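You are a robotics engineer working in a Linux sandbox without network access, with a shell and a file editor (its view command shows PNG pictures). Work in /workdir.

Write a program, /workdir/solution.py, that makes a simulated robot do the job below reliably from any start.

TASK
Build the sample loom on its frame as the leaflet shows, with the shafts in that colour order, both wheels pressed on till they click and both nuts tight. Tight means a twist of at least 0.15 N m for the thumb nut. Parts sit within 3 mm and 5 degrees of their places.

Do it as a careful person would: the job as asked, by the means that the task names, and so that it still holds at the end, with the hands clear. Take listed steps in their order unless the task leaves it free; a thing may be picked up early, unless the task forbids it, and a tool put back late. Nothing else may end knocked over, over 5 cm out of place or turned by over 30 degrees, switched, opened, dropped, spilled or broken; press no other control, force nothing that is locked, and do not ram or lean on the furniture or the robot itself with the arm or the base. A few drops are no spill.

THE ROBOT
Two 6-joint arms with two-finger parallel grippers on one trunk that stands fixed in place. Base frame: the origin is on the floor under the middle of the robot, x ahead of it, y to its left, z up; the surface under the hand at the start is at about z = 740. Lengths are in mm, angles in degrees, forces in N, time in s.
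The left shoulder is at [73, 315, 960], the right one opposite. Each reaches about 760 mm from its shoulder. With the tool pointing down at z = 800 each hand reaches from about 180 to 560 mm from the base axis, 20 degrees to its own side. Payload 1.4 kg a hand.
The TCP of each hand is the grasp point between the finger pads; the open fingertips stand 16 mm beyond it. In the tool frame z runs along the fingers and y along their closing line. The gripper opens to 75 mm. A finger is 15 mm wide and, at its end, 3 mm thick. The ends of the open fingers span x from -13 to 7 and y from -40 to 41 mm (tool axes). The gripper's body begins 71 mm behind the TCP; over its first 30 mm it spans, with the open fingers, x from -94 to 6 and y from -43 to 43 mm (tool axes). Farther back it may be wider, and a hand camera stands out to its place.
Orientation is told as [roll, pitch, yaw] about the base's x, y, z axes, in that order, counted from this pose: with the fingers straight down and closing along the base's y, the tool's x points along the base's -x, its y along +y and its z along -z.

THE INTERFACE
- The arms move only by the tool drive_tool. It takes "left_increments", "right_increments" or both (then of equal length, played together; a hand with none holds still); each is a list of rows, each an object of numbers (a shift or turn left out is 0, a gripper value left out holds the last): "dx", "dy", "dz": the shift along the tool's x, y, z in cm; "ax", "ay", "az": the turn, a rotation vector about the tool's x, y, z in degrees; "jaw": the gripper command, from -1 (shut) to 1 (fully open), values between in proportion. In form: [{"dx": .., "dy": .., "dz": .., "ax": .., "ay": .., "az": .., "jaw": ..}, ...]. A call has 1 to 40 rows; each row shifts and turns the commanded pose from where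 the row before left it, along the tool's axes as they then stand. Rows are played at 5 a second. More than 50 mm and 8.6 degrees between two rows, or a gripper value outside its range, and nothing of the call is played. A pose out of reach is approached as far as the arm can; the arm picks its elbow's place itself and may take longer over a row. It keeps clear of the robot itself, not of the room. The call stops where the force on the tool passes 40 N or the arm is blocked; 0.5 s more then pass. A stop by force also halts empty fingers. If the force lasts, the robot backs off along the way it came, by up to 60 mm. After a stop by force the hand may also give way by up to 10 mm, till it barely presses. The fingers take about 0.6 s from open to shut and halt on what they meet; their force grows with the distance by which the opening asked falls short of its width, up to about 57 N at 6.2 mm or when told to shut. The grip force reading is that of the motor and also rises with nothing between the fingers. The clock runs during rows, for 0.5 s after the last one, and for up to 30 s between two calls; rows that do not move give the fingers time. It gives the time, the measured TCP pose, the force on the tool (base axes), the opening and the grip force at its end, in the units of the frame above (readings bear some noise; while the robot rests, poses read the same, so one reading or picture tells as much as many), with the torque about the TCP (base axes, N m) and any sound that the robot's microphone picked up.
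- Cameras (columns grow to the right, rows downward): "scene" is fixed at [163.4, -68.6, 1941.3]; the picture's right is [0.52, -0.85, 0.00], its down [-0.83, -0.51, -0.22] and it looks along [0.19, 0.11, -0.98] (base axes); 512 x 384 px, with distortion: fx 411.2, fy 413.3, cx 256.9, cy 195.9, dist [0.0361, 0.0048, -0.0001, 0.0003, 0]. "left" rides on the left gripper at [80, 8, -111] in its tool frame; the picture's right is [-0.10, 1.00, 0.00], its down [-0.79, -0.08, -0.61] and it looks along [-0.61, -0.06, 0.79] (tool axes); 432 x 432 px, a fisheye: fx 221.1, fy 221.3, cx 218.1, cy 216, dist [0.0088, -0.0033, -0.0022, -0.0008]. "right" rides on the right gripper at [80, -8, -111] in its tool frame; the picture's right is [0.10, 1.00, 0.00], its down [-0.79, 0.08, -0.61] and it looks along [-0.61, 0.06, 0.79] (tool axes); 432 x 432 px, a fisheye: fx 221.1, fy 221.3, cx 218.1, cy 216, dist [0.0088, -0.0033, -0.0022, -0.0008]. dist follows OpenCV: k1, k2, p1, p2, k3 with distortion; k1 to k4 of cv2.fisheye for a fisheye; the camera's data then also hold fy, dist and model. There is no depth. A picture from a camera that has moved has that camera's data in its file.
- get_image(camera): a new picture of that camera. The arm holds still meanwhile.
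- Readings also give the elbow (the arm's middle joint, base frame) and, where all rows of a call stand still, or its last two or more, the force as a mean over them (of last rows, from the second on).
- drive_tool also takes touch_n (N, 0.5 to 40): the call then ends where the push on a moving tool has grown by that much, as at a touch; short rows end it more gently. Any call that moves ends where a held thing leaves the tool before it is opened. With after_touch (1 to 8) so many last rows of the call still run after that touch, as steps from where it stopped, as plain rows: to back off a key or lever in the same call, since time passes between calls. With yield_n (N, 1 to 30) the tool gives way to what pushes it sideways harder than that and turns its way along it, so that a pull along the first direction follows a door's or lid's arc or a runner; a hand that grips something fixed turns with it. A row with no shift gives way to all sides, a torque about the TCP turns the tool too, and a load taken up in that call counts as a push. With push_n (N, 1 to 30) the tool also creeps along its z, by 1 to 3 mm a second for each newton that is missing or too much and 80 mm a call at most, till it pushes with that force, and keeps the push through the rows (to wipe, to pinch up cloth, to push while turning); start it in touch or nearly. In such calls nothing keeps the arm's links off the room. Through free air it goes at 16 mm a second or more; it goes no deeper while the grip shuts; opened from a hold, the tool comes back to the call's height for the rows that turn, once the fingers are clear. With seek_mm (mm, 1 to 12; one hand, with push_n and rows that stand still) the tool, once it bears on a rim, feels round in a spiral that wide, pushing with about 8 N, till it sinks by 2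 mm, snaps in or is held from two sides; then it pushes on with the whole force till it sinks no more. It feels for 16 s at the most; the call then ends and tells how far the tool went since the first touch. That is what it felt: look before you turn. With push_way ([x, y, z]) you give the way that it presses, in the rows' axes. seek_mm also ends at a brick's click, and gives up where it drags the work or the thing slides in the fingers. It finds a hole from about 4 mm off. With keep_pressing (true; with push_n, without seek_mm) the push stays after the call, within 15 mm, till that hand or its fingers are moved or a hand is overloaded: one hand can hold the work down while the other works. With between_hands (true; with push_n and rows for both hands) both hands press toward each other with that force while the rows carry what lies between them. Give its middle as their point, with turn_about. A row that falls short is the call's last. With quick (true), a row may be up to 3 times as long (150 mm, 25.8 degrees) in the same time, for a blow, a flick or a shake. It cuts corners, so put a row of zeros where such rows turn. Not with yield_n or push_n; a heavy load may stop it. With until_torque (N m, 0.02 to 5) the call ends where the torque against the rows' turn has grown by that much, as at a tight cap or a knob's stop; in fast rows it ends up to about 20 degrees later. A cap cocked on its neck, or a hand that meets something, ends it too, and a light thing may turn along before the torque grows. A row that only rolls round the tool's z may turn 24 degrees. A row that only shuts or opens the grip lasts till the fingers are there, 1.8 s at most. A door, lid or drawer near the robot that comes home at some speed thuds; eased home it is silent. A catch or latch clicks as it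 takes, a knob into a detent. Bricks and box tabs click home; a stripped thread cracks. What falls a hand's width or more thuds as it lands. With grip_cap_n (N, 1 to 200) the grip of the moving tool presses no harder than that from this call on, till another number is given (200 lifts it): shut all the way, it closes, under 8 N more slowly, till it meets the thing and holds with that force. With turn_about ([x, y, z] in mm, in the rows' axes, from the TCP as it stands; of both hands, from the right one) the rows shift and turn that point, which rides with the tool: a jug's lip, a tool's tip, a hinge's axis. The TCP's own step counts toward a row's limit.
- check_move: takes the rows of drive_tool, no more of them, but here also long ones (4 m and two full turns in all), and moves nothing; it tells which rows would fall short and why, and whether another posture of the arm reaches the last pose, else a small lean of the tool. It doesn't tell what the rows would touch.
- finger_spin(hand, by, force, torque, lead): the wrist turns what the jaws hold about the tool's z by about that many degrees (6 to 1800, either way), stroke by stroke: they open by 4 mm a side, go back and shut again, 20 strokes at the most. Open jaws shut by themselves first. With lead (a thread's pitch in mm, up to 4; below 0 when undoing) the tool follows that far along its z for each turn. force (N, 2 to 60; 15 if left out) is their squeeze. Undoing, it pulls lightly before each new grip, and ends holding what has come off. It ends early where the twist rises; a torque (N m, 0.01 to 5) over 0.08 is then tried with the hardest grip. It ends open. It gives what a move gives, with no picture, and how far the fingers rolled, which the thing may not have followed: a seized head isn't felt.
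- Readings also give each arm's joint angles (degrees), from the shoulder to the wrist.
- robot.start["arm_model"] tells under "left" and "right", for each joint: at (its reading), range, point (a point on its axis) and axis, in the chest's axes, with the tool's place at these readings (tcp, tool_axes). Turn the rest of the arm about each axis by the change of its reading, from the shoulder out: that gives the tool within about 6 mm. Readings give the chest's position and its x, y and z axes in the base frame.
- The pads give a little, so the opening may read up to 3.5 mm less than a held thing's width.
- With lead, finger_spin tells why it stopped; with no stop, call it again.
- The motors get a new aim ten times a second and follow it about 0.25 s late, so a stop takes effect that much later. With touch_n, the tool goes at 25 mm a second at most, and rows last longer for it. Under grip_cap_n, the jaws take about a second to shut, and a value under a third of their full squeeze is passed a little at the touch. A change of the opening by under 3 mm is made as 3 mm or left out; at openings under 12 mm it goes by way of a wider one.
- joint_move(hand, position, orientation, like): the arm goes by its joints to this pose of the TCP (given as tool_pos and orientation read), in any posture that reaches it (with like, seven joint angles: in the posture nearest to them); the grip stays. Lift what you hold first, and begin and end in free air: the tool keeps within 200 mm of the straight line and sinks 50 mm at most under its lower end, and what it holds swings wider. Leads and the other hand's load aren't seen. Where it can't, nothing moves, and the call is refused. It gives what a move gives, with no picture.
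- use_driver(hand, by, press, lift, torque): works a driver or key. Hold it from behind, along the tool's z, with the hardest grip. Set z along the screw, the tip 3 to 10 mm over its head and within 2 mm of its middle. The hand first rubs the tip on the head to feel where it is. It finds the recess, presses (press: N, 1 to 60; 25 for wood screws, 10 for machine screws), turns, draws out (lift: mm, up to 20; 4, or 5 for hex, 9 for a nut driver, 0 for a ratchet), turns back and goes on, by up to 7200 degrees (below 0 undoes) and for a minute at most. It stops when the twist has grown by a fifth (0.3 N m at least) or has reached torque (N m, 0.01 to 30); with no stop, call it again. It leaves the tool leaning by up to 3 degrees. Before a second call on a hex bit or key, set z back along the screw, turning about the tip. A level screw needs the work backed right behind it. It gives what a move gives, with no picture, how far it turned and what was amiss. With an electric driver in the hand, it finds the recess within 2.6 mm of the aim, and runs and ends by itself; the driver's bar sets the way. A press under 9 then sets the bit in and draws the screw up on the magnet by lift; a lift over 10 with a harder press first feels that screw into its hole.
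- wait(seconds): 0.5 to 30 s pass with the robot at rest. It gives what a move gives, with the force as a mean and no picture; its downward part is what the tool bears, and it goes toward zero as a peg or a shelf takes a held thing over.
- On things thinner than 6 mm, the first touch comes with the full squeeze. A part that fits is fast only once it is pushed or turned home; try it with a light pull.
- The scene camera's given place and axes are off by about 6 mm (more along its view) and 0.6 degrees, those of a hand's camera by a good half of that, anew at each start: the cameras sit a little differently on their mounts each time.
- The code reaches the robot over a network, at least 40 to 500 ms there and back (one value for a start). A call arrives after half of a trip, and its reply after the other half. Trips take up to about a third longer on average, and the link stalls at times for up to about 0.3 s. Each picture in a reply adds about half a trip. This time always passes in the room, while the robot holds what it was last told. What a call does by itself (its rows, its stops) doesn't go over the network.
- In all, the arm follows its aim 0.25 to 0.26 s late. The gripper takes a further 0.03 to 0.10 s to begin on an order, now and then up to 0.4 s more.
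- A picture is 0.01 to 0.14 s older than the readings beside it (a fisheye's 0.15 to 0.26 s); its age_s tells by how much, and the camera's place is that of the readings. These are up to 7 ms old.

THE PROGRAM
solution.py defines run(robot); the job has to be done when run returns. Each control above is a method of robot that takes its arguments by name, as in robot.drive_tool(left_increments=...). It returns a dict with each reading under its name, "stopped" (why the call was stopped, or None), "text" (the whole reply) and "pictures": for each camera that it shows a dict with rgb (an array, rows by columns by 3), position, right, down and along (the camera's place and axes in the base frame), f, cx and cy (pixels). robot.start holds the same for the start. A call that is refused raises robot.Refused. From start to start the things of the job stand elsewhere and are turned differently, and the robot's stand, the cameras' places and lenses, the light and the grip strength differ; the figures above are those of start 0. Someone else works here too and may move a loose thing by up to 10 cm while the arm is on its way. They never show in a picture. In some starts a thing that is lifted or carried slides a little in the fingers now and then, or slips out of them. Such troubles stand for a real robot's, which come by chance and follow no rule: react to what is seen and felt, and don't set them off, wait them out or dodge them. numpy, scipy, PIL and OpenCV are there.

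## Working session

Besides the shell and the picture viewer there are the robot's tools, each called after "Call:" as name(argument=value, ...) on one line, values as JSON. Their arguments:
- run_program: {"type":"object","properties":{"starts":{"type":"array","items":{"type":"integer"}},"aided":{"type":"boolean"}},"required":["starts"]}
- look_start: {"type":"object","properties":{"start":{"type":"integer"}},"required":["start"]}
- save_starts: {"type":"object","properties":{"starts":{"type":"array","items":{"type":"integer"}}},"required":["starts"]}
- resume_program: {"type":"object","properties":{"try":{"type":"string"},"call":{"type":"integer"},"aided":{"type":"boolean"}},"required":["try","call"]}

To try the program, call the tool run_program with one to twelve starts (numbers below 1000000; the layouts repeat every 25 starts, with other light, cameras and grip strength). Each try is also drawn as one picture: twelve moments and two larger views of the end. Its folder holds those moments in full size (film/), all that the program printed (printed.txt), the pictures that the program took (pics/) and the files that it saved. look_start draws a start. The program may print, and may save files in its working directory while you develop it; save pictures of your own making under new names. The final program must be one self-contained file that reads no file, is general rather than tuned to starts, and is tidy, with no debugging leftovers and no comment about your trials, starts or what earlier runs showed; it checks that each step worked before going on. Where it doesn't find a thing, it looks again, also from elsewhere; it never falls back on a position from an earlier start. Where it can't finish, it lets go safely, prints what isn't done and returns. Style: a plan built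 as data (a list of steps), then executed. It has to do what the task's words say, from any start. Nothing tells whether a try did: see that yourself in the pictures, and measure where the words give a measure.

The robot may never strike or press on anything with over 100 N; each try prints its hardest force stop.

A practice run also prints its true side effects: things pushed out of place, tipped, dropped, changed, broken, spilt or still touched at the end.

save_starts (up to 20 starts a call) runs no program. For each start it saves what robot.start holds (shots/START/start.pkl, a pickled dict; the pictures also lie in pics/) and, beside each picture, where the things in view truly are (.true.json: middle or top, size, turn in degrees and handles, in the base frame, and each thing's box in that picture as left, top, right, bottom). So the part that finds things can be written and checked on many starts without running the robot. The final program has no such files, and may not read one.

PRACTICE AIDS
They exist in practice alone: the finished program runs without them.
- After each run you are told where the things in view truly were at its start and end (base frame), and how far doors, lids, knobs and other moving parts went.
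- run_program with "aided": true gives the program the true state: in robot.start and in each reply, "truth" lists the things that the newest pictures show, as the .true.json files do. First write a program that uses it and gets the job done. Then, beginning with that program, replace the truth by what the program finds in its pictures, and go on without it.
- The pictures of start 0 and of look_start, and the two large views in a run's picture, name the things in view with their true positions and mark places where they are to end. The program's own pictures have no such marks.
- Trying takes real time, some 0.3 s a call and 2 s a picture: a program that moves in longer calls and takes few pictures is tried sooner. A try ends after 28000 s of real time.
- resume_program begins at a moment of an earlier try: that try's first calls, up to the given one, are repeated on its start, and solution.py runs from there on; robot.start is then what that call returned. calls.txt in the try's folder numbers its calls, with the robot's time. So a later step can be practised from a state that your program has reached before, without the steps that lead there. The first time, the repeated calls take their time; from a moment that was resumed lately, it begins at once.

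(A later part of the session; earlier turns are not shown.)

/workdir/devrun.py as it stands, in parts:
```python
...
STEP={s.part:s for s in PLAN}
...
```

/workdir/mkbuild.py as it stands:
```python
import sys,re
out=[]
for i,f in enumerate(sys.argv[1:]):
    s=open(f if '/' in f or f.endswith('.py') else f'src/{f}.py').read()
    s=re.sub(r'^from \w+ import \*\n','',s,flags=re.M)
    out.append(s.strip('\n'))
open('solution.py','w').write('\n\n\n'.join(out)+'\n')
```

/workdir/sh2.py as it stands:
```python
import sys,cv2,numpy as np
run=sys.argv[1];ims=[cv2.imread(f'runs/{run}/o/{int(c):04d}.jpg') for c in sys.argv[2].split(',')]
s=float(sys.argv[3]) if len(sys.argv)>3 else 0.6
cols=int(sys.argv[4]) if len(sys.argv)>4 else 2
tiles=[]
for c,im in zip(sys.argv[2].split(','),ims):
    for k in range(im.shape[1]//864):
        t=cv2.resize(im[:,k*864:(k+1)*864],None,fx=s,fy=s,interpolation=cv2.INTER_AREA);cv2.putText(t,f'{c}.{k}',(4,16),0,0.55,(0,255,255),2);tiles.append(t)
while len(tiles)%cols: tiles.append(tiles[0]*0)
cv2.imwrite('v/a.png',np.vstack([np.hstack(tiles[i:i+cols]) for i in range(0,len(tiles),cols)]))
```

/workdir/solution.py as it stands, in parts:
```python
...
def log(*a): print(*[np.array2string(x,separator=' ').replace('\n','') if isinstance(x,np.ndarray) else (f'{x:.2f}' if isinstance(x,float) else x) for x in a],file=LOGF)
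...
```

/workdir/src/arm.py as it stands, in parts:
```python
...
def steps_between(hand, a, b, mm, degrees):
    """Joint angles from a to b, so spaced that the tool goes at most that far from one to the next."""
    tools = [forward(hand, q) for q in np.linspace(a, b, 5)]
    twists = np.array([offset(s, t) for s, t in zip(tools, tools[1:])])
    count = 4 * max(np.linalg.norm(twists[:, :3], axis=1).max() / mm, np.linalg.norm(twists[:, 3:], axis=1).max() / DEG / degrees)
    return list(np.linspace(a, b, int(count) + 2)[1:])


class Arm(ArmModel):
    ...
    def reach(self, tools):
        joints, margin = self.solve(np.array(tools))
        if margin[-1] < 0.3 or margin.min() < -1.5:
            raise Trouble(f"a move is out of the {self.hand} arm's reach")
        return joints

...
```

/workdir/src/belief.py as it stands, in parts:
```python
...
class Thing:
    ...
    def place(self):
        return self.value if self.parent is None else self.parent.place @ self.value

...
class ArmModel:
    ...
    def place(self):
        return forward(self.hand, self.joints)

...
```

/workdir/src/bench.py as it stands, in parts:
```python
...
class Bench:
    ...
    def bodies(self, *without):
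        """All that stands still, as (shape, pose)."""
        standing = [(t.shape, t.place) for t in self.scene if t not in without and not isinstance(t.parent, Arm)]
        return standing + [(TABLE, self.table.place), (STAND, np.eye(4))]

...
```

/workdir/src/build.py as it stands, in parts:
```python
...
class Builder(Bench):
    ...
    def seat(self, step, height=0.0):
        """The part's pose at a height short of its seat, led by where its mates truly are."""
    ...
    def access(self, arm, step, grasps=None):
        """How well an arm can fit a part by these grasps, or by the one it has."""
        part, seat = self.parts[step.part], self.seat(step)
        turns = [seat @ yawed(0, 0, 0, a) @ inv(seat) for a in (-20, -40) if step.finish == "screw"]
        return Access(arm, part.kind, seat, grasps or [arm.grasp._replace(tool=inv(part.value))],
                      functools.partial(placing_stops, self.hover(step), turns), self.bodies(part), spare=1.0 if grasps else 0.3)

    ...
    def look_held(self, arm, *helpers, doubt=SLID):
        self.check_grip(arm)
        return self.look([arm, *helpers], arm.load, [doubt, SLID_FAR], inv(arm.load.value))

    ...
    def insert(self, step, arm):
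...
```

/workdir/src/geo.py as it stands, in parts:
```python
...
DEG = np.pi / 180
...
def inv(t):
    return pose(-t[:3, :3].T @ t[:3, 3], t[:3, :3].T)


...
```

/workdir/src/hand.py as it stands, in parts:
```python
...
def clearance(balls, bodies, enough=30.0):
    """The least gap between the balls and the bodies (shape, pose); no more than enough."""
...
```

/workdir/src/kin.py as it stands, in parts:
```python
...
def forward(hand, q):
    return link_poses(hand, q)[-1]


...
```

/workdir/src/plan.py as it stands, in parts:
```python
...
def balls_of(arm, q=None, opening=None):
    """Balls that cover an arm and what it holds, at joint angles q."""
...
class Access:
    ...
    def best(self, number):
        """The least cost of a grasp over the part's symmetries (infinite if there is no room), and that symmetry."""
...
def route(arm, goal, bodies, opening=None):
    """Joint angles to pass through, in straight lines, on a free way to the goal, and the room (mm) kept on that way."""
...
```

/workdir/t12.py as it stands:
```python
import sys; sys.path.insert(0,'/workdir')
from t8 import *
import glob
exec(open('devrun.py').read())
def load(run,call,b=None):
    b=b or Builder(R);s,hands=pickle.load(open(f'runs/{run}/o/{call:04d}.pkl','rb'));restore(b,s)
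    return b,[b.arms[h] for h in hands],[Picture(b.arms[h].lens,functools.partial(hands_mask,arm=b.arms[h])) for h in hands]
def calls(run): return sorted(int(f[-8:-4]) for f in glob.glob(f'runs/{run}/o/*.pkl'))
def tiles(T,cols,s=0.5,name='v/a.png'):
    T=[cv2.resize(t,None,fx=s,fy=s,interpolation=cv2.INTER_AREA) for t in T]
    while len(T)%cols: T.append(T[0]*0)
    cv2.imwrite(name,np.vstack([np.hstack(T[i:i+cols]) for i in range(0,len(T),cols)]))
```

Call:
run_program(starts=[225,250,150,137,136])

```text
start 225: the program ran to its end; ended at 569 s after 123 calls; force stops 0; side effects: none; picture: runs/025_start225/film.png
truly, at the start (base frame, mm): heddle shaft middle [336.0, 327.0, 846.0], turned -90.0 degrees; heddle shaft middle [378.0, 327.0, 846.0], turned -90.0 degrees; heddle shaft middle [420.0, 327.0, 846.0], turned -90.0 degrees; heddle shaft middle [462.0, 327.0, 846.0], turned -90.0 degrees; reed middle [294.0, 327.0, 798.0], turned -90.0 degrees; castle post middle [540.0, 415.0, 848.0], turned -90.0 degrees; beater arm middle [540.0, 360.0, 818.0], turned -90.0 degrees; castle post middle [540.0, 250.0, 848.0], turned 90.0 degrees; beater arm middle [540.0, 305.0, 818.0], turned 90.0 degrees; apron roller middle [291.0, -336.0, 767.0], turned -180.0 degrees; cross beam middle [406.0, -330.0, 757.0], turned -90.0 degrees; apron roller middle [351.0, -336.0, 767.0], turned -180.0 degrees; cross beam middle [458.0, -330.0, 757.0], turned -90.0 degrees; beater cap middle [511.0, -330.0, 765.0], turned -90.0 degrees; castle top middle [584.0, -330.0, 764.0], turned -90.0 degrees; ratchet wheel middle [315.0, 187.0, 772.0], turned 0.0 degrees
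truly, at the end (base frame, mm): heddle shaft middle [336.0, 327.0, 846.0], turned -90.0 degrees; heddle shaft middle [378.0, 327.0, 846.0], turned -90.0 degrees; heddle shaft middle [420.0, 327.0, 846.0], turned -90.0 degrees; heddle shaft middle [462.0, 327.0, 846.0], turned -90.0 degrees; reed middle [294.0, 327.0, 798.0], turned -90.0 degrees; castle post middle [531.0, 201.0, 830.0], turned 87.0 degrees; beater arm middle [540.0, 360.0, 818.0], turned -90.0 degrees; castle post middle [539.0, 256.0, 849.0], turned 90.0 degrees; beater arm middle [540.0, 305.0, 818.0], turned 90.0 degrees; apron roller middle [291.0, -336.0, 767.0], turned -180.0 degrees; cross beam middle [406.0, -330.0, 757.0], turned -90.0 degrees; apron roller middle [351.0, -336.0, 767.0], turned -180.0 degrees; cross beam middle [458.0, -330.0, 757.0], turned -90.0 degrees; beater cap middle [511.0, -330.0, 765.0], turned -90.0 degrees; castle top middle [584.0, -330.0, 764.0], turned -90.0 degrees; ratchet wheel middle [315.0, 187.0, 772.0], turned 0.0 degrees
solution.py:839: RuntimeWarning: invalid value encountered in divide
  misfit = ((((sides - edges["look"]) / (0.7, 0.16, 0.2)) ** 2).sum(3) * own).sum(2) / own.sum(1)

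start 250: the program ran to its end; ended at 321 s after 157 calls; force stops 0; side effects: none; picture: runs/025_start250/film.png
truly, at the start (base frame, mm): heddle shaft middle [336.0, 327.0, 846.0], turned -90.0 degrees; heddle shaft middle [378.0, 327.0, 846.0], turned -90.0 degrees; heddle shaft middle [420.0, 327.0, 846.0], turned -90.0 degrees; heddle shaft middle [462.0, 327.0, 846.0], turned -90.0 degrees; reed middle [294.0, 327.0, 798.0], turned -90.0 degrees; castle post middle [540.0, 415.0, 848.0], turned -90.0 degrees; beater arm middle [540.0, 360.0, 818.0], turned -90.0 degrees; castle post middle [540.0, 250.0, 848.0], turned 90.0 degrees; apron roller middle [291.0, -337.0, 767.0], turned 180.0 degrees; cross beam middle [406.0, -330.0, 757.0], turned -90.0 degrees; apron roller middle [351.0, -337.0, 767.0], turned 180.0 degrees; cross beam middle [458.0, -330.0, 757.0], turned -90.0 degrees; beater cap middle [511.0, -330.0, 765.0], turned -90.0 degrees; castle top middle [584.0, -330.0, 764.0], turned -90.0 degrees; ratchet wheel middle [315.0, 187.0, 772.0], turned 0.0 degrees; thumb nut middle [477.0, 187.0, 756.0], turned -90.0 degrees
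truly, at the end (base frame, mm): heddle shaft middle [336.0, 327.0, 846.0], turned -90.0 degrees; heddle shaft middle [378.0, 327.0, 846.0], turned -90.0 degrees; heddle shaft middle [420.0, 327.0, 846.0], turned -90.0 degrees; heddle shaft middle [462.0, 327.0, 846.0], turned -90.0 degrees; reed middle [294.0, 327.0, 798.0], turned -90.0 degrees; castle post middle [450.0, 113.0, 887.0], turned -90.0 degrees; beater arm middle [540.0, 360.0, 818.0], turned -90.0 degrees; castle post middle [450.0, -113.0, 887.0], turned 90.0 degrees; beater arm middle [540.0, 305.0, 818.0], turned 90.0 degrees; apron roller middle [291.0, -336.0, 767.0], turned 180.0 degrees; cross beam middle [406.0, -330.0, 757.0], turned -90.0 degrees; apron roller middle [351.0, -336.0, 767.0], turned 180.0 degrees; cross beam middle [458.0, -330.0, 757.0], turned -90.0 degrees; beater cap middle [511.0, -330.0, 765.0], turned -90.0 degrees; castle top middle [449.0, 0.0, 966.0], turned -90.0 degrees; ratchet wheel middle [315.0, 187.0, 772.0], turned 0.0 degrees

start 150: the program ran to its end; ended at 657 s after 278 calls; force stops 0; side effects: none; picture: runs/025_start150/film.png
truly, at the start (base frame, mm): heddle shaft middle [336.0, 327.0, 846.0], turned -90.0 degrees; heddle shaft middle [378.0, 327.0, 846.0], turned -90.0 degrees; heddle shaft middle [420.0, 327.0, 846.0], turned -90.0 degrees; heddle shaft middle [462.0, 327.0, 846.0], turned -90.0 degrees; reed middle [294.0, 327.0, 798.0], turned -90.0 degrees; castle post middle [540.0, 415.0, 848.0], turned -90.0 degrees; beater arm middle [540.0, 360.0, 818.0], turned -90.0 degrees; castle post middle [540.0, 250.0, 848.0], turned 90.0 degrees; beater arm middle [540.0, 305.0, 818.0], turned 90.0 degrees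; apron roller middle [291.0, -337.0, 767.0], turned 180.0 degrees; cross beam middle [406.0, -330.0, 757.0], turned -90.0 degrees; apron roller middle [351.0, -337.0, 767.0], turned 180.0 degrees; cross beam middle [458.0, -330.0, 757.0], turned -90.0 degrees; beater cap middle [511.0, -330.0, 765.0], turned -90.0 degrees; castle top middle [584.0, -330.0, 764.0], turned -90.0 degrees; ratchet wheel middle [315.0, 187.0, 772.0], turned 0.0 degrees
truly, at the end (base frame, mm): heddle shaft middle [336.0, 327.0, 846.0], turned -90.0 degrees; heddle shaft middle [378.0, 327.0, 846.0], turned -90.0 degrees; heddle shaft middle [420.0, 327.0, 846.0], turned -90.0 degrees; heddle shaft middle [462.0, 327.0, 846.0], turned -90.0 degrees; reed middle [294.0, 327.0, 798.0], turned -90.0 degrees; castle post middle [540.0, 415.0, 848.0], turned -90.0 degrees; beater arm middle [540.0, 360.0, 818.0], turned -90.0 degrees; castle post middle [540.0, 250.0, 848.0], turned 90.0 degrees; beater arm middle [540.0, 305.0, 818.0], turned 90.0 degrees; apron roller middle [314.0, -27.0, 797.0], turned -16.0 degrees; cross beam middle [406.0, -330.0, 757.0], turned -90.0 degrees; apron roller middle [539.0, -10.0, 798.0], turned 0.0 degrees; cross beam middle [458.0, -330.0, 757.0], turned -90.0 degrees; beater cap middle [511.0, -330.0, 765.0], turned -90.0 degrees; castle top middle [584.0, -330.0, 764.0], turned -90.0 degrees; ratchet wheel middle [317.0, -135.0, 764.0], turned 180.0 degrees

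start 137: the program ran to its end; ended at 887 s after 368 calls; force stops 0; side effects: sl wheel is still touched; sl frame is still touched; sl wheel does not stay where it was left; picture: runs/025_start137/film.png
truly, at the start (base frame, mm): heddle shaft middle [325.0, 130.0, 846.0], turned -88.0 degrees; heddle shaft middle [367.0, 131.0, 846.0], turned -88.0 degrees; heddle shaft middle [409.0, 133.0, 846.0], turned -88.0 degrees; heddle shaft middle [451.0, 135.0, 846.0], turned -88.0 degrees; reed middle [283.0, 128.0, 798.0], turned -88.0 degrees; castle post middle [526.0, 225.0, 848.0], turned -88.0 degrees; beater arm middle [528.0, 170.0, 818.0], turned -88.0 degrees; castle post middle [532.0, 60.0, 848.0], turned 92.0 degrees; beater arm middle [530.0, 115.0, 818.0], turned 92.0 degrees; apron roller middle [291.0, -536.0, 767.0], turned -180.0 degrees; cross beam middle [406.0, -530.0, 757.0], turned -90.0 degrees; apron roller middle [351.0, -536.0, 767.0], turned -180.0 degrees; cross beam middle [458.0, -530.0, 757.0], turned -90.0 degrees; beater cap middle [511.0, -530.0, 765.0], turned -90.0 degrees; castle top middle [584.0, -530.0, 764.0], turned -90.0 degrees; ratchet wheel middle [310.0, -11.0, 772.0], turned 2.0 degrees
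truly, at the end (base frame, mm): heddle shaft middle [325.0, 130.0, 846.0], turned -88.0 degrees; heddle shaft middle [367.0, 131.0, 846.0], turned -88.0 degrees; heddle shaft middle [409.0, 133.0, 846.0], turned -88.0 degrees; heddle shaft middle [451.0, 135.0, 846.0], turned -88.0 degrees; reed middle [283.0, 128.0, 798.0], turned -88.0 degrees; castle post middle [526.0, 225.0, 848.0], turned -88.0 degrees; beater arm middle [528.0, 170.0, 818.0], turned -88.0 degrees; castle post middle [532.0, 60.0, 848.0], turned 92.0 degrees; beater arm middle [530.0, 115.0, 818.0], turned 92.0 degrees; apron roller middle [321.0, -207.0, 798.0], turned -180.0 degrees; cross beam middle [406.0, -530.0, 757.0], turned -90.0 degrees; apron roller middle [520.0, -213.0, 821.0], turned -161.0 degrees; cross beam middle [458.0, -530.0, 757.0], turned -90.0 degrees; beater cap middle [511.0, -530.0, 765.0], turned -90.0 degrees; castle top middle [584.0, -530.0, 764.0], turned -90.0 degrees; ratchet wheel middle [321.0, -336.0, 798.0], turned 0.0 degrees

start 136: the program ran to its end; ended at 532 s after 244 calls; force stops 0; side effects: none; picture: runs/025_start136/film.png
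truly, at the start (base frame, mm): heddle shaft middle [384.0, 174.0, 846.0], turned -91.0 degrees; heddle shaft middle [426.0, 174.0, 846.0], turned -91.0 degrees; heddle shaft middle [468.0, 173.0, 846.0], turned -91.0 degrees; heddle shaft middle [510.0, 173.0, 846.0], turned -91.0 degrees; reed middle [342.0, 174.0, 798.0], turned -91.0 degrees; castle post middle [589.0, 260.0, 848.0], turned -91.0 degrees; beater arm middle [588.0, 205.0, 818.0], turned -91.0 degrees; castle post middle [587.0, 95.0, 848.0], turned 89.0 degrees; beater arm middle [588.0, 150.0, 818.0], turned 89.0 degrees; apron roller middle [341.0, -486.0, 767.0], turned -180.0 degrees; cross beam middle [456.0, -480.0, 757.0], turned -90.0 degrees; apron roller middle [401.0, -486.0, 767.0], turned -180.0 degrees; cross beam middle [508.0, -480.0, 757.0], turned -90.0 degrees; beater cap middle [561.0, -480.0, 765.0], turned -90.0 degrees; castle top middle [634.0, -480.0, 764.0], turned -90.0 degrees; ratchet wheel middle [362.0, 34.0, 772.0], turned -1.0 degrees
truly, at the end (base frame, mm): heddle shaft middle [384.0, 174.0, 846.0], turned -91.0 degrees; heddle shaft middle [426.0, 174.0, 846.0], turned -91.0 degrees; heddle shaft middle [468.0, 173.0, 846.0], turned -91.0 degrees; heddle shaft middle [510.0, 173.0, 846.0], turned -91.0 degrees; reed middle [342.0, 174.0, 798.0], turned -91.0 degrees; castle post middle [589.0, 260.0, 848.0], turned -91.0 degrees; beater arm middle [588.0, 205.0, 818.0], turned -91.0 degrees; castle post middle [587.0, 95.0, 848.0], turned 89.0 degrees; beater arm middle [588.0, 150.0, 818.0], turned 89.0 degrees; apron roller middle [370.0, -157.0, 798.0], turned 180.0 degrees; cross beam middle [456.0, -480.0, 757.0], turned -90.0 degrees; apron roller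 middle [590.0, -157.0, 798.0], turned 0.0 degrees; cross beam middle [508.0, -480.0, 757.0], turned -90.0 degrees; beater cap middle [561.0, -480.0, 765.0], turned -90.0 degrees; castle top middle [634.0, -480.0, 764.0], turned -90.0 degrees; ratchet wheel middle [370.0, -286.0, 798.0], turned 0.0 degrees
```

```bash
cd /workdir; cat > lg.sh <<'E'
# compact logs: lg.sh run [from call] [width] [to call]
for d in runs/$1*; do echo "## $d"; grep -v -e '^ *~*^*$' -e '^ *[~^]\+[~^ ]*$' -e '^    [a-z]' -e ' survey [0-9]' $d/log.txt | awk -v c=${2:-0} -v e=${4:-99999} '{if($1 ~ /^[0-9]+$/) n=$1} n>=c && n<=e' | sed -e 's/  */ /g' -e 's/\[ /[/g' -e 's/File "solution.py", line//' -e 's/ joi .*//' -e '/s at \[/s/\] \[[^[]*$/]/' -e 's/\. /  /g; s/\.\]/]/g; s/  */ /g' | cut -c1-${3:-170}; done
E
sh lg.sh 025_start225 40 150 | head -50;  sh lg.sh 025_start250 140 150; sh lg.sh 025_start136 105 150 | grep -v 'look r'
```

```text
## runs/025_start225
 40 88s chain left c=1.9 p=[-2 0 128] z=[0.5 0 -0.9] y=[0 1 0] |
 43 95s look post 1 share 0.83 seen 98 
 46 100s look post 1 share 0.64 seen 89 
 47 105s closing [-0.3 0.4 -0.5 -0.1 -0.5 -0 ] [-0 -0.1 0.2 -0 -0.1 -0.1]
 51 110s look post 1 share 0.65 seen 55 
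 51 110s chain left c=0.0 p=[-1 -0 128] z=[0.5 0 -0.9] y=[-0 1 0] |
 56 126s look post 1 share 0.12 seen 60 
 >> stopped drive_tool stopped in row 26 (left hand): the held thing left the tool; the commanded pose is now the measured one
 57 134s TROUBLE the left arm was stopped: stopped in row 26 (left hand): the held thing left the tool; the commanded pose is now the measured one
 61 137s found post 0.36 [460.1 114 831.8] [0.3 0.7 0 ]
 65 155s found post 0.45 [460.1 113.9 830.9] [0.3 0.8 0 ]
 70 174s found post 0.41 [460.2 114 830.5] [0.3 0.8 0 ]
 73 202s found post 0.32 [460.1 114 830.9] [0.3 0.8 0 ]
 76 233s found post 0.41 [460.2 114 830.3] [0.2 0.8 0 ]
 76 233s TROUBLE did not find it
 79 263s found post 0.28 [460.2 114 830.1] [0.2 0.8 0 ]
 82 276s found post 0.46 [460.2 114.1 830.1] [0.2 0.8 0 ]
 86 293s found post 0.38 [460.2 114 829.7] [0.3 0.8 0 ]
 89 323s found post 0.39 [460.2 114 829.5] [0.3 0.8 0 ]
 92 355s found post 0.55 [460.2 114 829.4] [0.3 0.8 0 ]
 92 355s TROUBLE did not find it
 96 391s found post 0.26 [460.2 114 829.4] [0.3 0.8 0 ]
 99 404s found post 0.34 [460.2 114 829.4] [0.3 0.8 0 ]
 102 414s found post 0.27 [460.2 114 829.6] [0.3 0.8 0 ]
 105 443s found post 0.51 [460.2 114 829.7] [0.3 0.8 0 ]
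 108 469s found post 0.10 [460.2 114 829.6] [0.3 0.8 0 ]
 108 469s TROUBLE did not find it
 111 490s found post 0.33 [460.2 114 829.6] [0.3 0.8 0 ]
 114 500s found post 0.49 [460.2 114 829.5] [0.3 0.8 0 ]
 117 514s found post 0.37 [460.2 114 829.5] [0.3 0.8 0 ]
 120 535s found post 0.31 [460.2 114 829.6] [0.3 0.8 0 ]
 123 568s found post 0.25 [460.2 114 829.7] [0.3 0.8 0 ]
 123 568s TROUBLE did not find it
Traceback (most recent call last):
<run_path>.Trouble: did not find it
## runs/025_start250
 141 290s look top 2 share 0.84 seen 321 
 141 290s at [[-0.9 -2.2] [-1.5 -2.2]] [27.6 29.8]
 145 295s look top 2 share 0.84 seen 324 
 145 295s at [[0.1 -1.1] [-0.4 -1.1]] [31.2 31.6]
 146 301s entered [[1.3 0.5 0 ] [1.1 0.5 0 ]] [16.4 15.9]
 147 303s glided [[1.9 0.5 0 ] [1.8 0.5 0 ]] [0.4 0 ]
 150 304s look top 2 share 0.90 seen 275 
 150 304s at [[0.5 1.2] [0.9 1.2]] [1.4 0.7]
 156 312s look top 2 share 0.88 seen 385 
 156 312s released [-1.2 0 0.8 0 0.2 0.1]
=== castle top call 156 t 312 real 569 cpu 49
 156 312s TROUBLE found no way to hold it that reaches its place
 157 321s TROUBLE found no way to hold it that reaches its place
 157 321s TROUBLE found no way to hold it that reaches its place
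 157 321s TROUBLE found no way to hold it that reaches its place
 157 321s TROUBLE found no way to hold it that reaches its place
Traceback (most recent call last):
<run_path>.Trouble: found no way to hold it that reaches its place
## runs/025_start136
 105 228s worked 2.00 [[0.1 1.3 0 ] [-1.4 1.3 0 ]] [27.7 22.6]
 108 236s entered [[-0.6 -1.1 0 ] [-0.9 -1.1 0 ]] [20.1 19.2]
 109 238s glided [[0.7 0.3 0 ] [1.3 0.3 0 ]] [-0.2 -0.8]
 112 239s at [[1.3 0 ] [0.6 0 ]] [-0 -1.5]
 118 247s released [1 0 -0.6 0.3 -0 0.4]
=== back roller call 118 t 247 real 392 cpu 36
 118 247s chain right c=8.2 p=[3 -12 10] z=[-0.2 0.5 -0.8] y=[-1 0 0.3] |
 125 279s look wheel 1 share 0.61 seen 19 
 128 285s look wheel 1 share 0.73 seen 6 
 129 291s closing [2.3 0.4 1.3 -0.2 0.2 0.4] [-0 -0.2 -0.2 0.1 0.2 0 ]
 133 296s look wheel 1 share 0.59 seen 28 
 133 296s chain right c=0.0 p=[2 -13 8] z=[-0.2 0.5 -0.8] y=[-1 0 0.3] |
 139 306s look wheel 1 share 0.67 seen 32 
 145 321s look wheel 2 share 0.59 seen 35 
 145 321s at [[-1.2 0 -4.1]] [20.5]
 149 327s look wheel 2 share 0.55 seen 39 
 149 327s at [[-0.4 0 -1.2]] [20.7]
 153 332s look wheel 2 share 0.53 seen 37 
 153 332s at [[-0.1 0 -0.8]] [20.7]
 154 338s entered [[0.5 0 -1 ]] [12.7]
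 155 343s worked 2.00 [[0.3 0 -1.4]] [12.4]
 158 350s entered [[-0.9 0 2.5]] [4.6]
 159 352s glided [[-0.7 0 2 ]] [0.4]
 162 353s look wheel 2 share 0.64 seen 29 
 162 353s at [[-0.4 0 2.2]] [0.9]
 168 360s look wheel 2 share 0.72 seen 68 
 168 360s released [0.2 -1.3 0.6 0 0 -1.3]
 168 360s chain right c=1.3 p=[17 13 15] z=[0.5 0 -0.9] y=[0 1 0] |
 173 375s look wheel 1 share 0.93 seen 21 
 176 381s look wheel 1 share 0.84 seen 18 WIDE
 178 390s closing [1.1 0.7 -0.2 -0 0.1 0.2] [-0.5 -0.6 0.4 0.4 -0.1 -0.6]
 179 396s pinch 43.50 16.20 []
 180 397s pinch 43.20 27.60 []
 >> drive_tool heard: snap
 181 398s pinch 42.30 34.60 ['snap']
 181 398s pinch 42.30 34.60 ['snap']
=== front wheel call 183 t 402 real 664 cpu 57
 183 402s chain right c=4.7 p=[-0 -8 6] z=[0 0.6 -0.8] y=[-1 0 -0] |
 187 411s look wheel 1 share 0.00 seen 0 
 191 418s look wheel 2 share 0.76 seen 31 
 195 424s look wheel 2 share 0.48 seen 19 
 197 434s closing [-0.7 -0.2 -0 0.2 -0.1 0.2] [-0.2 -0.8 1.1 -0.2 0 -0.3]
 201 439s look wheel 1 share 0.49 seen 22 
 201 439s chain right c=0.0 p=[0 -8 7] z=[-0 0.6 -0.8] y=[-1 -0 -0] |
 207 453s look wheel 1 share 0.62 seen 27 
 214 469s look wheel 2 share 0.66 seen 35 
 214 469s at [[-0.3 0 -4.9]] [18]
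 218 475s look wheel 2 share 0.60 seen 39 
 218 475s at [[-0.2 0 -0.6]] [20.1]
 219 480s entered [[0.1 0 0.2]] [5.6]
 220 482s glided [[-0.1 0 -0.2]] [0.9]
 223 483s look wheel 2 share 0.68 seen 31 
 223 483s at [[-0.1 0 0.2]] [0.5]
 229 491s look wheel 2 share 0.66 seen 62 
 229 491s released [0.3 -0.9 0 0.4 -0 -1.3]
 229 491s chain right c=2.2 p=[17 13 15] z=[0.5 0 -0.9] y=[0 1 0] |
 235 506s look wheel 1 share 0.91 seen 26 
 238 512s look wheel 1 share 0.89 seen 27 
 240 520s closing [-0.4 0 -0.2 -0.1 -0.1 -0.1] [-0.5 -0.5 0.2 0.2 -0.4 -0.6]
 241 526s pinch 43.20 16.60 []
 >> drive_tool heard: snap
 242 528s pinch 42.30 28.90 ['snap']
 242 528s pinch 42.30 28.90 ['snap']
 242 528s pinch 42.30 28.90 ['snap']
=== back wheel call 244 t 532 real 856 cpu 67
```

```bash
cd /workdir; python3 sh2.py 025_start225 46,51,56,61,65,92 0.5 3; sed -n 47,58p runs/025_start225/calls.txt | cut -c1-150
```

```text
47 105.0 s drive_tool
48 106.3 s drive_tool
49 109.0 s drive_tool
50 110.2 s wait
51 110.3 s get_image
52 118.4 s drive_tool
53 121.3 s drive_tool
54 125.4 s drive_tool
55 126.5 s wait
56 126.7 s get_image
57 133.5 s drive_tool
58 134.7 s joint_move
```

View /workdir/v/a.png

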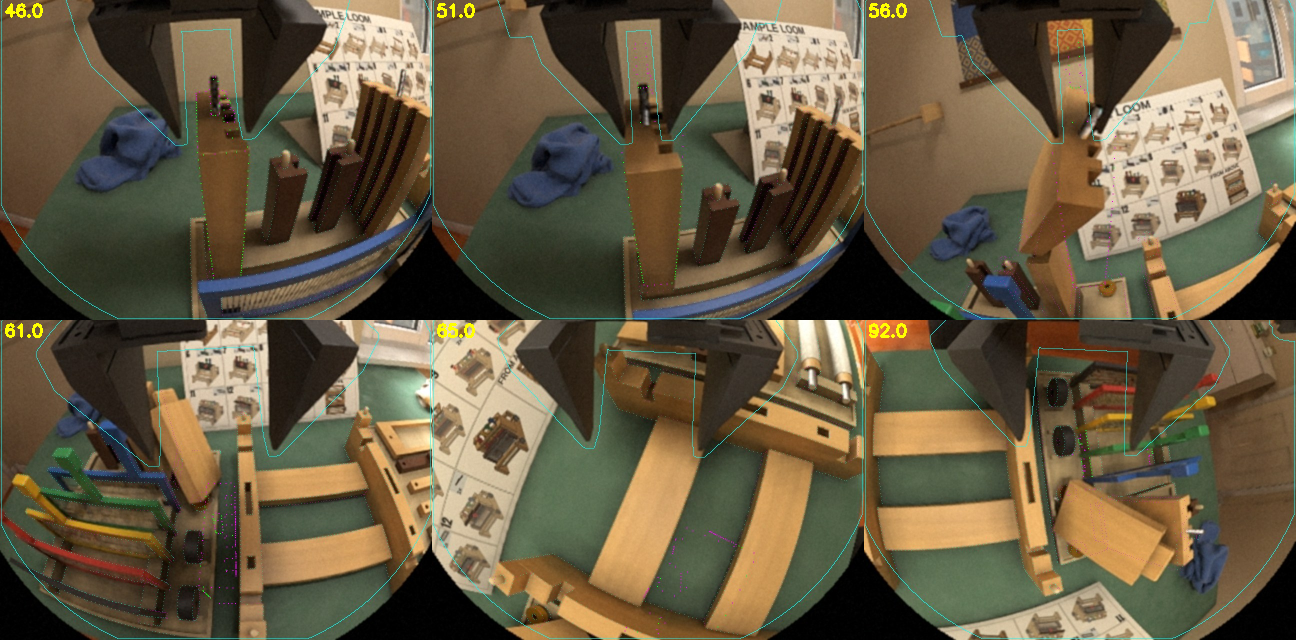

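```bash
cd /workdir; cat > /tmp/a.py <<'E'
import sys; sys.path.insert(0,'/workdir')
from t12 import *
for c in (46,51,56):
    b,(arm,),(p,)=load('025_start225',c);print(c,arm.opening,arm.place[:3,3],arm.q/DEG,(arm.known_command-arm.q)/DEG,arm.reply['left_wrist_force'],arm.reply['left_gripper_force'])
q1=arm.joints
b,(arm,),(p,)=load('025_start225',51);print(b.parts['left post'].place[:3,3])
C,w=route(arm,q1,b.bodies());print(w,[forward('left',q)[:3,3] for q in C])
a=arm.joints
for q in C:
    print([round(clearance(balls_of(arm,x),b.bodies(),99)) for x in np.linspace(a,q,12)]);a=q
E
python3 /tmp/a.py; ls runs/025_start225/film runs/025_start225/pics | head -40
```

```text
46 39.9 [534.2 421.7 918.3] [-15.2  31.7  78.8  41.9  82.1 -13.7] [ 0.1  0.5 -0.2 -0.8  0.2  0.2] [-1.6, -0.6, 0.7] 0.1
51 23.4 [546.6 420.1 940.7] [-14.9  33.6  71.   47.2  81.9 -13.4] [ 0.1 -0.8 -1.4  0.8 -0.   0.1] [-0.8, 0.1, -3.2] 57.0
56 23.8 [ 482.   159.8 1054.2] [ 27.4  14.8  77.5  52.3 118.2  19.4] [  1.    5.1   3.3   1.5 -14.5   5.5] [-4.3, 2.6, 16.0] 56.9
[547.2 419.8 812.2]
22 [array([552.8, 435.8, 988.3]), array([ 515.2,  176. , 1173. ]), array([ 482. ,  159.8, 1054.2])]
[18, 22, 26, 31, 35, 35, 35, 35, 35, 35, 35, 35]
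[35, 37, 29, 25, 36, 43, 45, 40, 48, 50, 51, 52]
[52, 51, 51, 51, 51, 50, 50, 50, 49, 49, 48, 48]
runs/025_start225/film:
00_0s.png
01_26s.png
02_44s.png
03_73s.png
04_94s.png
05_118s.png
06_167s.png
07_262s.png
08_322s.png
09_413s.png
10_499s.png
11_569s.png

runs/025_start225/pics:
000_left.json
000_left.png
000_right.json
000_right.png
000_scene.json
000_scene.png
007_right.json
007_right.png
011_right.json
011_right.png
015_right.json
015_right.png
019_right.json
019_right.png
023_right.json
023_right.png
027_right.json
027_right.png
032_left.json
032_left.png
036_left.json
036_left.png
040_left.json
040_left.png
044_left.json
```

```bash
cd /workdir; cat > /tmp/a.py <<'E'
import sys; sys.path.insert(0,'/workdir')
from t12 import *
b,(arm,),(p,)=load('025_start225',51);b.snap=lambda *a:[p];b.look_held(arm);st=STEP['left post'];part=arm.load
turn=b.access(arm,st).best(0)[1];goal=arm.reach([b.seat(st,50)@turn@inv(part.value)])[0]
C,w=route(arm,goal,b.bodies());print(w,[forward('left',q)[:3,3] for q in C],goal/DEG)
a=arm.joints
for q in C:
    for x in np.linspace(a,q,12): print(round(clearance(balls_of(arm,x),b.bodies(),99)),(forward('left',x)@part.value)[:3,3],end=' ')
    print(len(steps_between('left',a,q,1.6*w,w/3)),(q-a)/DEG);a=q
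print(b.parts['right post'].place[:3,3],[t.kind for t in b.scene])
E
python3 /tmp/a.py; python3 -c "
import cv2,numpy as np
a=cv2.imread('/workdir/runs/025_start225/film/05_118s.png');print(a.shape);b=cv2.imread('/workdir/runs/025_start225/film/06_167s.png');cv2.imwrite('/workdir/v/a.png',np.hstack([a,b]))"
```

```text
7 [array([ 525.4,  321.7, 1076.3]), array([ 518.1,  215. , 1102. ]), array([458.3, 116.2, 987.8])] [ 27.8  20.6  80.3  52.  104.1  24.7]
19 [545.6 419.3 812.6] 24 [546.7 414.7 824.3] 19 [547.6 410.  836.4] 14 [548.  405.3 848.8] 10 [548.1 400.5 861.5] 10 [547.8 395.7 874.5] 11 [547.1 390.9 887.7] 16 [546.  386.1 901.2] 18 [544.5 381.4 915. ] 28 [542.5 376.7 928.9] 42 [540.1 372.1 943. ] 42 [537.3 367.7 957.3] 16 [ 19.8 -11.4  -9.7  14.2  24.3  -1.5]
42 [537.3 367.7 957.3] 43 [540.1 355.2 958.6] 43 [542.8 342.6 960.1] 44 [545.2 329.9 961.6] 45 [547.4 317.1 963.4] 42 [549.3 304.2 965.3] 34 [551.1 291.2 967.3] 23 [552.5 278.1 969.5] 11 [553.7 265.  971.8] 8 [554.6 251.8 974.4] 12 [555.3 238.5 977.1] 23 [555.6 225.2 979.9] 10 [ 10.4  -8.7   9.5 -10.9  -2.7  20.5]
23 [555.6 225.2 979.9] 31 [548.9 213.4 967.7] 35 [541.7 201.9 955.8] 43 [534.  190.8 944.1] 47 [525.8 180.  932.7] 47 [517.2 169.7 921.5] 46 [508.1 159.7 910.5] 46 [498.6 150.2 899.8] 45 [488.8 141.1 889.4] 44 [478.6 132.4 879.2] 34 [468.2 124.2 869.3] 25 [457.4 116.5 859.6] 16 [12.8  6.3  9.7  3.2  0.2 19. ]
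[545.6 254.2 769.3] ['frame', 'tray', 'roller', 'roller', 'beam', 'beam', 'cap', 'leaflet', 'rack', 'reed', 'red', 'yellow', 'green', 'blue', 'post', 'post', 'arm', 'arm', 'wheel', 'wheel', 'top', 'nut', 'nut']
(400, 640, 3)
```

View /workdir/v/a.png

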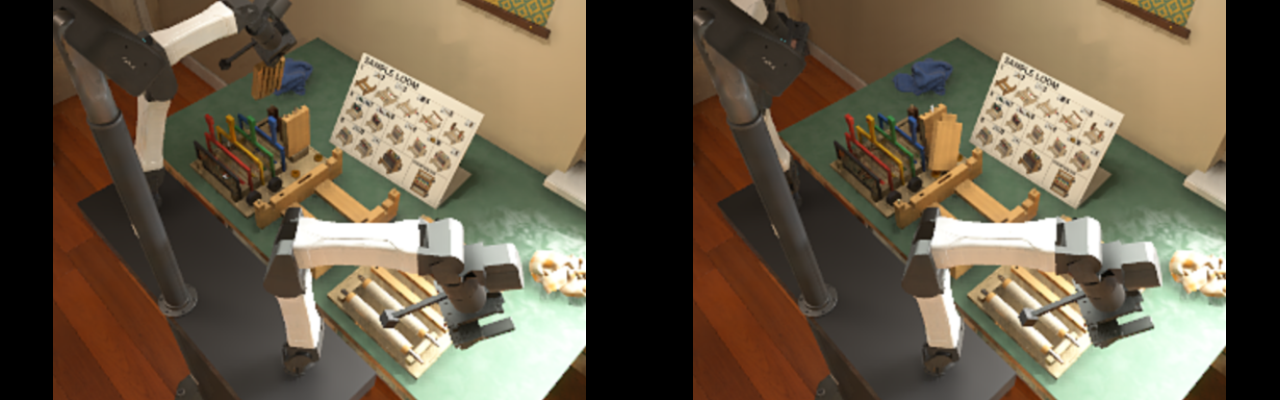

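```bash
cd /workdir; ls; wc -l src/*.py; cat mk.sh; cat rep.py; cat devrun.py; cat lg.sh
```

```text
a1.py
a2.py
a3.py
a4.py
ba.pkl
ba.py
cam.py
d1.py
d2.py
d3.py
d4.py
d5.py
d6.py
d7.py
dev.py
devrun.py
dims.json
dims2.json
e1.py
e2.py
ec.py
fit.pkl
fitdims.py
lg.sh
mk.sh
mkbuild.py
ortho.py
ov.py
pics
plot.py
pm.py
reach.py
rep.py
runs
sfm.py
sh2.py
sheet.py
shots
solution.py
src
start0
strays.py
t1.py
t10.py
t11.py
t12.py
t13.py
t14.py
t2.py
t3.py
t4.py
t5.py
t6.py
t7.py
t8.py
t9.py
v
zoom.py
zoom2.py
   139 src/arm.py
   159 src/belief.py
   281 src/bench.py
   360 src/build.py
    55 src/geo.py
    70 src/grasps.py
    90 src/hand.py
    55 src/kin.py
    96 src/kit.py
   200 src/plan.py
    59 src/search.py
   124 src/shapes.py
    32 src/steps.py
   118 src/track.py
   129 src/vis.py
  1967 total
python3 mkbuild.py geo kin shapes vis kit belief track hand search arm grasps plan bench steps build "$@"
def rep(f,*pairs):
    p=f if '.' in f else f'src/{f}.py';s=open(p).read()
    for a,b in zip(pairs[::2],pairs[1::2]):
        assert s.count(a)==1,(f,a,s.count(a))
        s=s.replace(a,b)
    open(p,'w').write(s)
def between(f,a,b,new):
    p=f if '.' in f else f'src/{f}.py';s=open(p).read();i=s.index(a);j=s.index(b,i) if b else len(s);open(p,'w').write(s[:i]+new+s[j:])
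import pickle,os,time,traceback
np.set_printoptions(precision=1,suppress=True,linewidth=200)
class Counted:
    def __init__(self,robot): self.robot=robot;self.n=0;self.start=robot.start;self.Refused=robot.Refused;self.t=0;self.T={}
    def __getattr__(self,k):
        f=getattr(self.robot,k)
        def g(**a):
            self.n+=1;t0=time.time();r=f(**a);T=self.T.setdefault(k,[0,0,0]);T[0]+=1;T[1]+=time.time()-t0;T[2]+=r.get('time_s',self.t)-self.t;self.t=r.get('time_s',self.t)
            for line in r['text'].split('\n'):
                if any(w in line.lower() for w in ('sound','heard','click','thud','crack','short')): log('   >>',k,line[:200])
            if r.get('stopped'): log('   >> stopped',k,r['stopped'])
            return r
        return g
LOGF=open('log.txt','a',buffering=1) if os.path.basename(os.getcwd())!='workdir' else open('/tmp/log.txt','w')
def log(*a): print(*[np.array2string(x,separator=' ').replace('\n','') if isinstance(x,np.ndarray) else (f'{x:.2f}' if isinstance(x,float) else x) for x in a],file=LOGF)
def state_of(b):
    M=b.belief.members;ix=lambda t:None if t is None else M.index(t)
    return dict(belief=b.belief.save(),parents=[ix(getattr(m,'parent',None)) for m in M],scene=[ix(t) for t in b.scene],
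      arms={h:dict({k:getattr(a,k) for k in ('q','play_state','opening','known_command','trim','lens','reply')},load=ix(a.load),grasp=a.grasp and tuple(a.grasp)) for h,a in b.arms.items()})
def restore(b,s):
    M=b.belief.members;n=len(b.belief.cov);b.belief.restore(s['belief']);b.belief.cov=np.pad(b.belief.cov,(0,n-len(b.belief.cov)));b.scene=[M[i] for i in s['scene']]
    for m,p in zip(M,s['parents']):
        if hasattr(m,'parent'): m.parent=None if p is None else M[p]
    for h,a in b.arms.items():
        d=dict(s['arms'][h]);d['load']=None if d['load'] is None else M[d['load']];d['grasp']=d['grasp'] and Grasp(*d['grasp']);d.setdefault('known_command',d.pop('command',None));a.__dict__.update(d)
def overlay(p,s=2):
    im=cv2.resize(np.ascontiguousarray(p.rgb[:,:,::-1]),None,fx=s,fy=s,interpolation=cv2.INTER_CUBIC)
    m=cv2.resize((p.room>0).astype(np.uint8),None,fx=s,fy=s,interpolation=cv2.INTER_NEAREST)
    cv2.drawContours(im,cv2.findContours(m,cv2.RETR_LIST,cv2.CHAIN_APPROX_NONE)[0],-1,(255,255,0),1)
    for k,(e,w,d) in enumerate(p.fits[:1]+p.fits[1:][-1:]):
        for q,ww in zip(e['pixel']+e['normal']*d[:,None],w):
            x,y=np.round((q+0.5)*s-0.5).astype(int);im[y:y+1+k,x:x+1+k]=((0,255,0) if k else (255,255,0)) if ww>0.4 else (255,0,255)
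    return np.ascontiguousarray(im[:int(320*s)][::-1,::-1])
class Dev(Builder):
    def __init__(self,robot):
        self.R=Counted(robot);super().__init__(self.R);self.t0=time.time();os.makedirs('o',exist_ok=True)
    def snap(self,*arms):
        P=super().snap(*arms)
        pickle.dump((state_of(self),[a.hand for a in arms]),open(f'o/{self.R.n:04d}.pkl','wb'))
        return P
    def note(self,tag,*w):
        head=f'{self.R.n:4d} {self.R.t:5.0f}s {tag}'
        if tag in('look','found','survey'):
            cv2.imwrite(f'o/{self.R.n:04d}.jpg',np.hstack([overlay(p) for p in w[1]]),[cv2.IMWRITE_JPEG_QUALITY,88])
            if tag=='look': log(head,w[0].kind,len(w[1]),'share',float(w[2][0]),'seen',int(w[2][2]),'WIDE'*w[2][3])
            elif tag=='found': log(head,w[0].kind,float(w[1][0].share),w[0].place[:3,3],rotvec(w[0].place[:3,:3])/DEG)
            else: log(head,int(w[0].seen),float(w[0].share))
        elif tag=='chain': log(head,*[f'{h.arm.hand} c={h.cost:.1f} p={h.grasp.tool[:3,3].round()} z={h.grasp.tool[:3,2].round(1)} y={h.grasp.tool[:3,1].round(1)} |' for h in w[0]])
        else: log(head,*w)
    def checkpoint(self,name):
        pickle.dump(state_of(self),open(f'cp_{self.R.n}.pkl','wb'));log(f'=== {name} call {self.R.n} t {self.R.t:.0f} real {time.time()-self.t0:.0f} cpu {time.process_time():.0f}',*[f'{k[:3]} {v[0]}/{v[1]:.0f}/{v[2]:.0f}' for k,v in self.R.T.items()])
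    def resume(self,run,call):
        restore(self,pickle.load(open(f'/workdir/runs/{run}/cp_{call}.pkl','rb')));self.R.n=call
STEP={s.part:s for s in PLAN}
def closeups(b,arm,point,toward,n,spreadv=0.6,near=45,seed=0,roomy=14):
    """camera poses close to a point"""
    rng=np.random.default_rng(seed);bodies=b.bodies();other=balls_of(arm.other);found=[]
    for _ in range(9000):
        t=unit(np.array(toward)+spreadv*rng.normal(size=3));sight=rot(X*rng.uniform(15,42)*DEG)@rot(Y*rng.uniform(-25,25)*DEG)@Z
        turn=Rotation.align_vectors([t,rng.normal(size=3)],[sight,X],[1e6,1])[0].as_matrix();d=rng.uniform(near,near+90)
        tool=pose(point-t*d,turn)@inv(arm.camera.value);q,m=arm.solve(tool)
        if m>5:
            B=balls_of(arm,q)
            if clearance(B,bodies)>roomy and gap_between(B,other)>25:
                dist=cast([(x.shape,x.place) for x in b.scene if x.parent is not arm],pose(point-t*d),t[None])[0][0]
                if dist>d-16: found.append((d,t,tool))
        if len(found)>150: break
    out=[]
    while found and len(out)<n:
        k=min(range(len(found)),key=lambda i:found[i][0]+(40*np.arccos(min(1,found[i][1]@unit(np.array(toward)))) if not out else 120*max(0,0.9-min(np.linalg.norm(found[i][1]-o[1]) for o in out))))
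        out.append(found.pop(k))
    return out
def inspect(b,hand,name,point,toward,n,**k):
    arm=b.arms[hand]
    for d,t,tool in closeups(b,arm,point,toward,n,**k):
        try: b.move(arm,tool)
        except Trouble as e: log(e);continue
        p,=b.snap(arm);f=b.orient(arm,p);b.note('survey',f,[p]);log('   ',name,float(d),t)
# compact logs: lg.sh run [from call] [width] [to call]
for d in runs/$1*; do echo "## $d"; grep -v -e '^ *~*^*$' -e '^ *[~^]\+[~^ ]*$' -e '^    [a-z]' -e ' survey [0-9]' $d/log.txt | awk -v c=${2:-0} -v e=${4:-99999} '{if($1 ~ /^[0-9]+$/) n=$1} n>=c && n<=e' | sed -e 's/  */ /g' -e 's/\[ /[/g' -e 's/File "solution.py", line//' -e 's/ joi .*//' -e '/s at \[/s/\] \[[^[]*$/]/' -e 's/\. /  /g; s/\.\]/]/g; s/  */ /g' | cut -c1-${3:-170}; done
```

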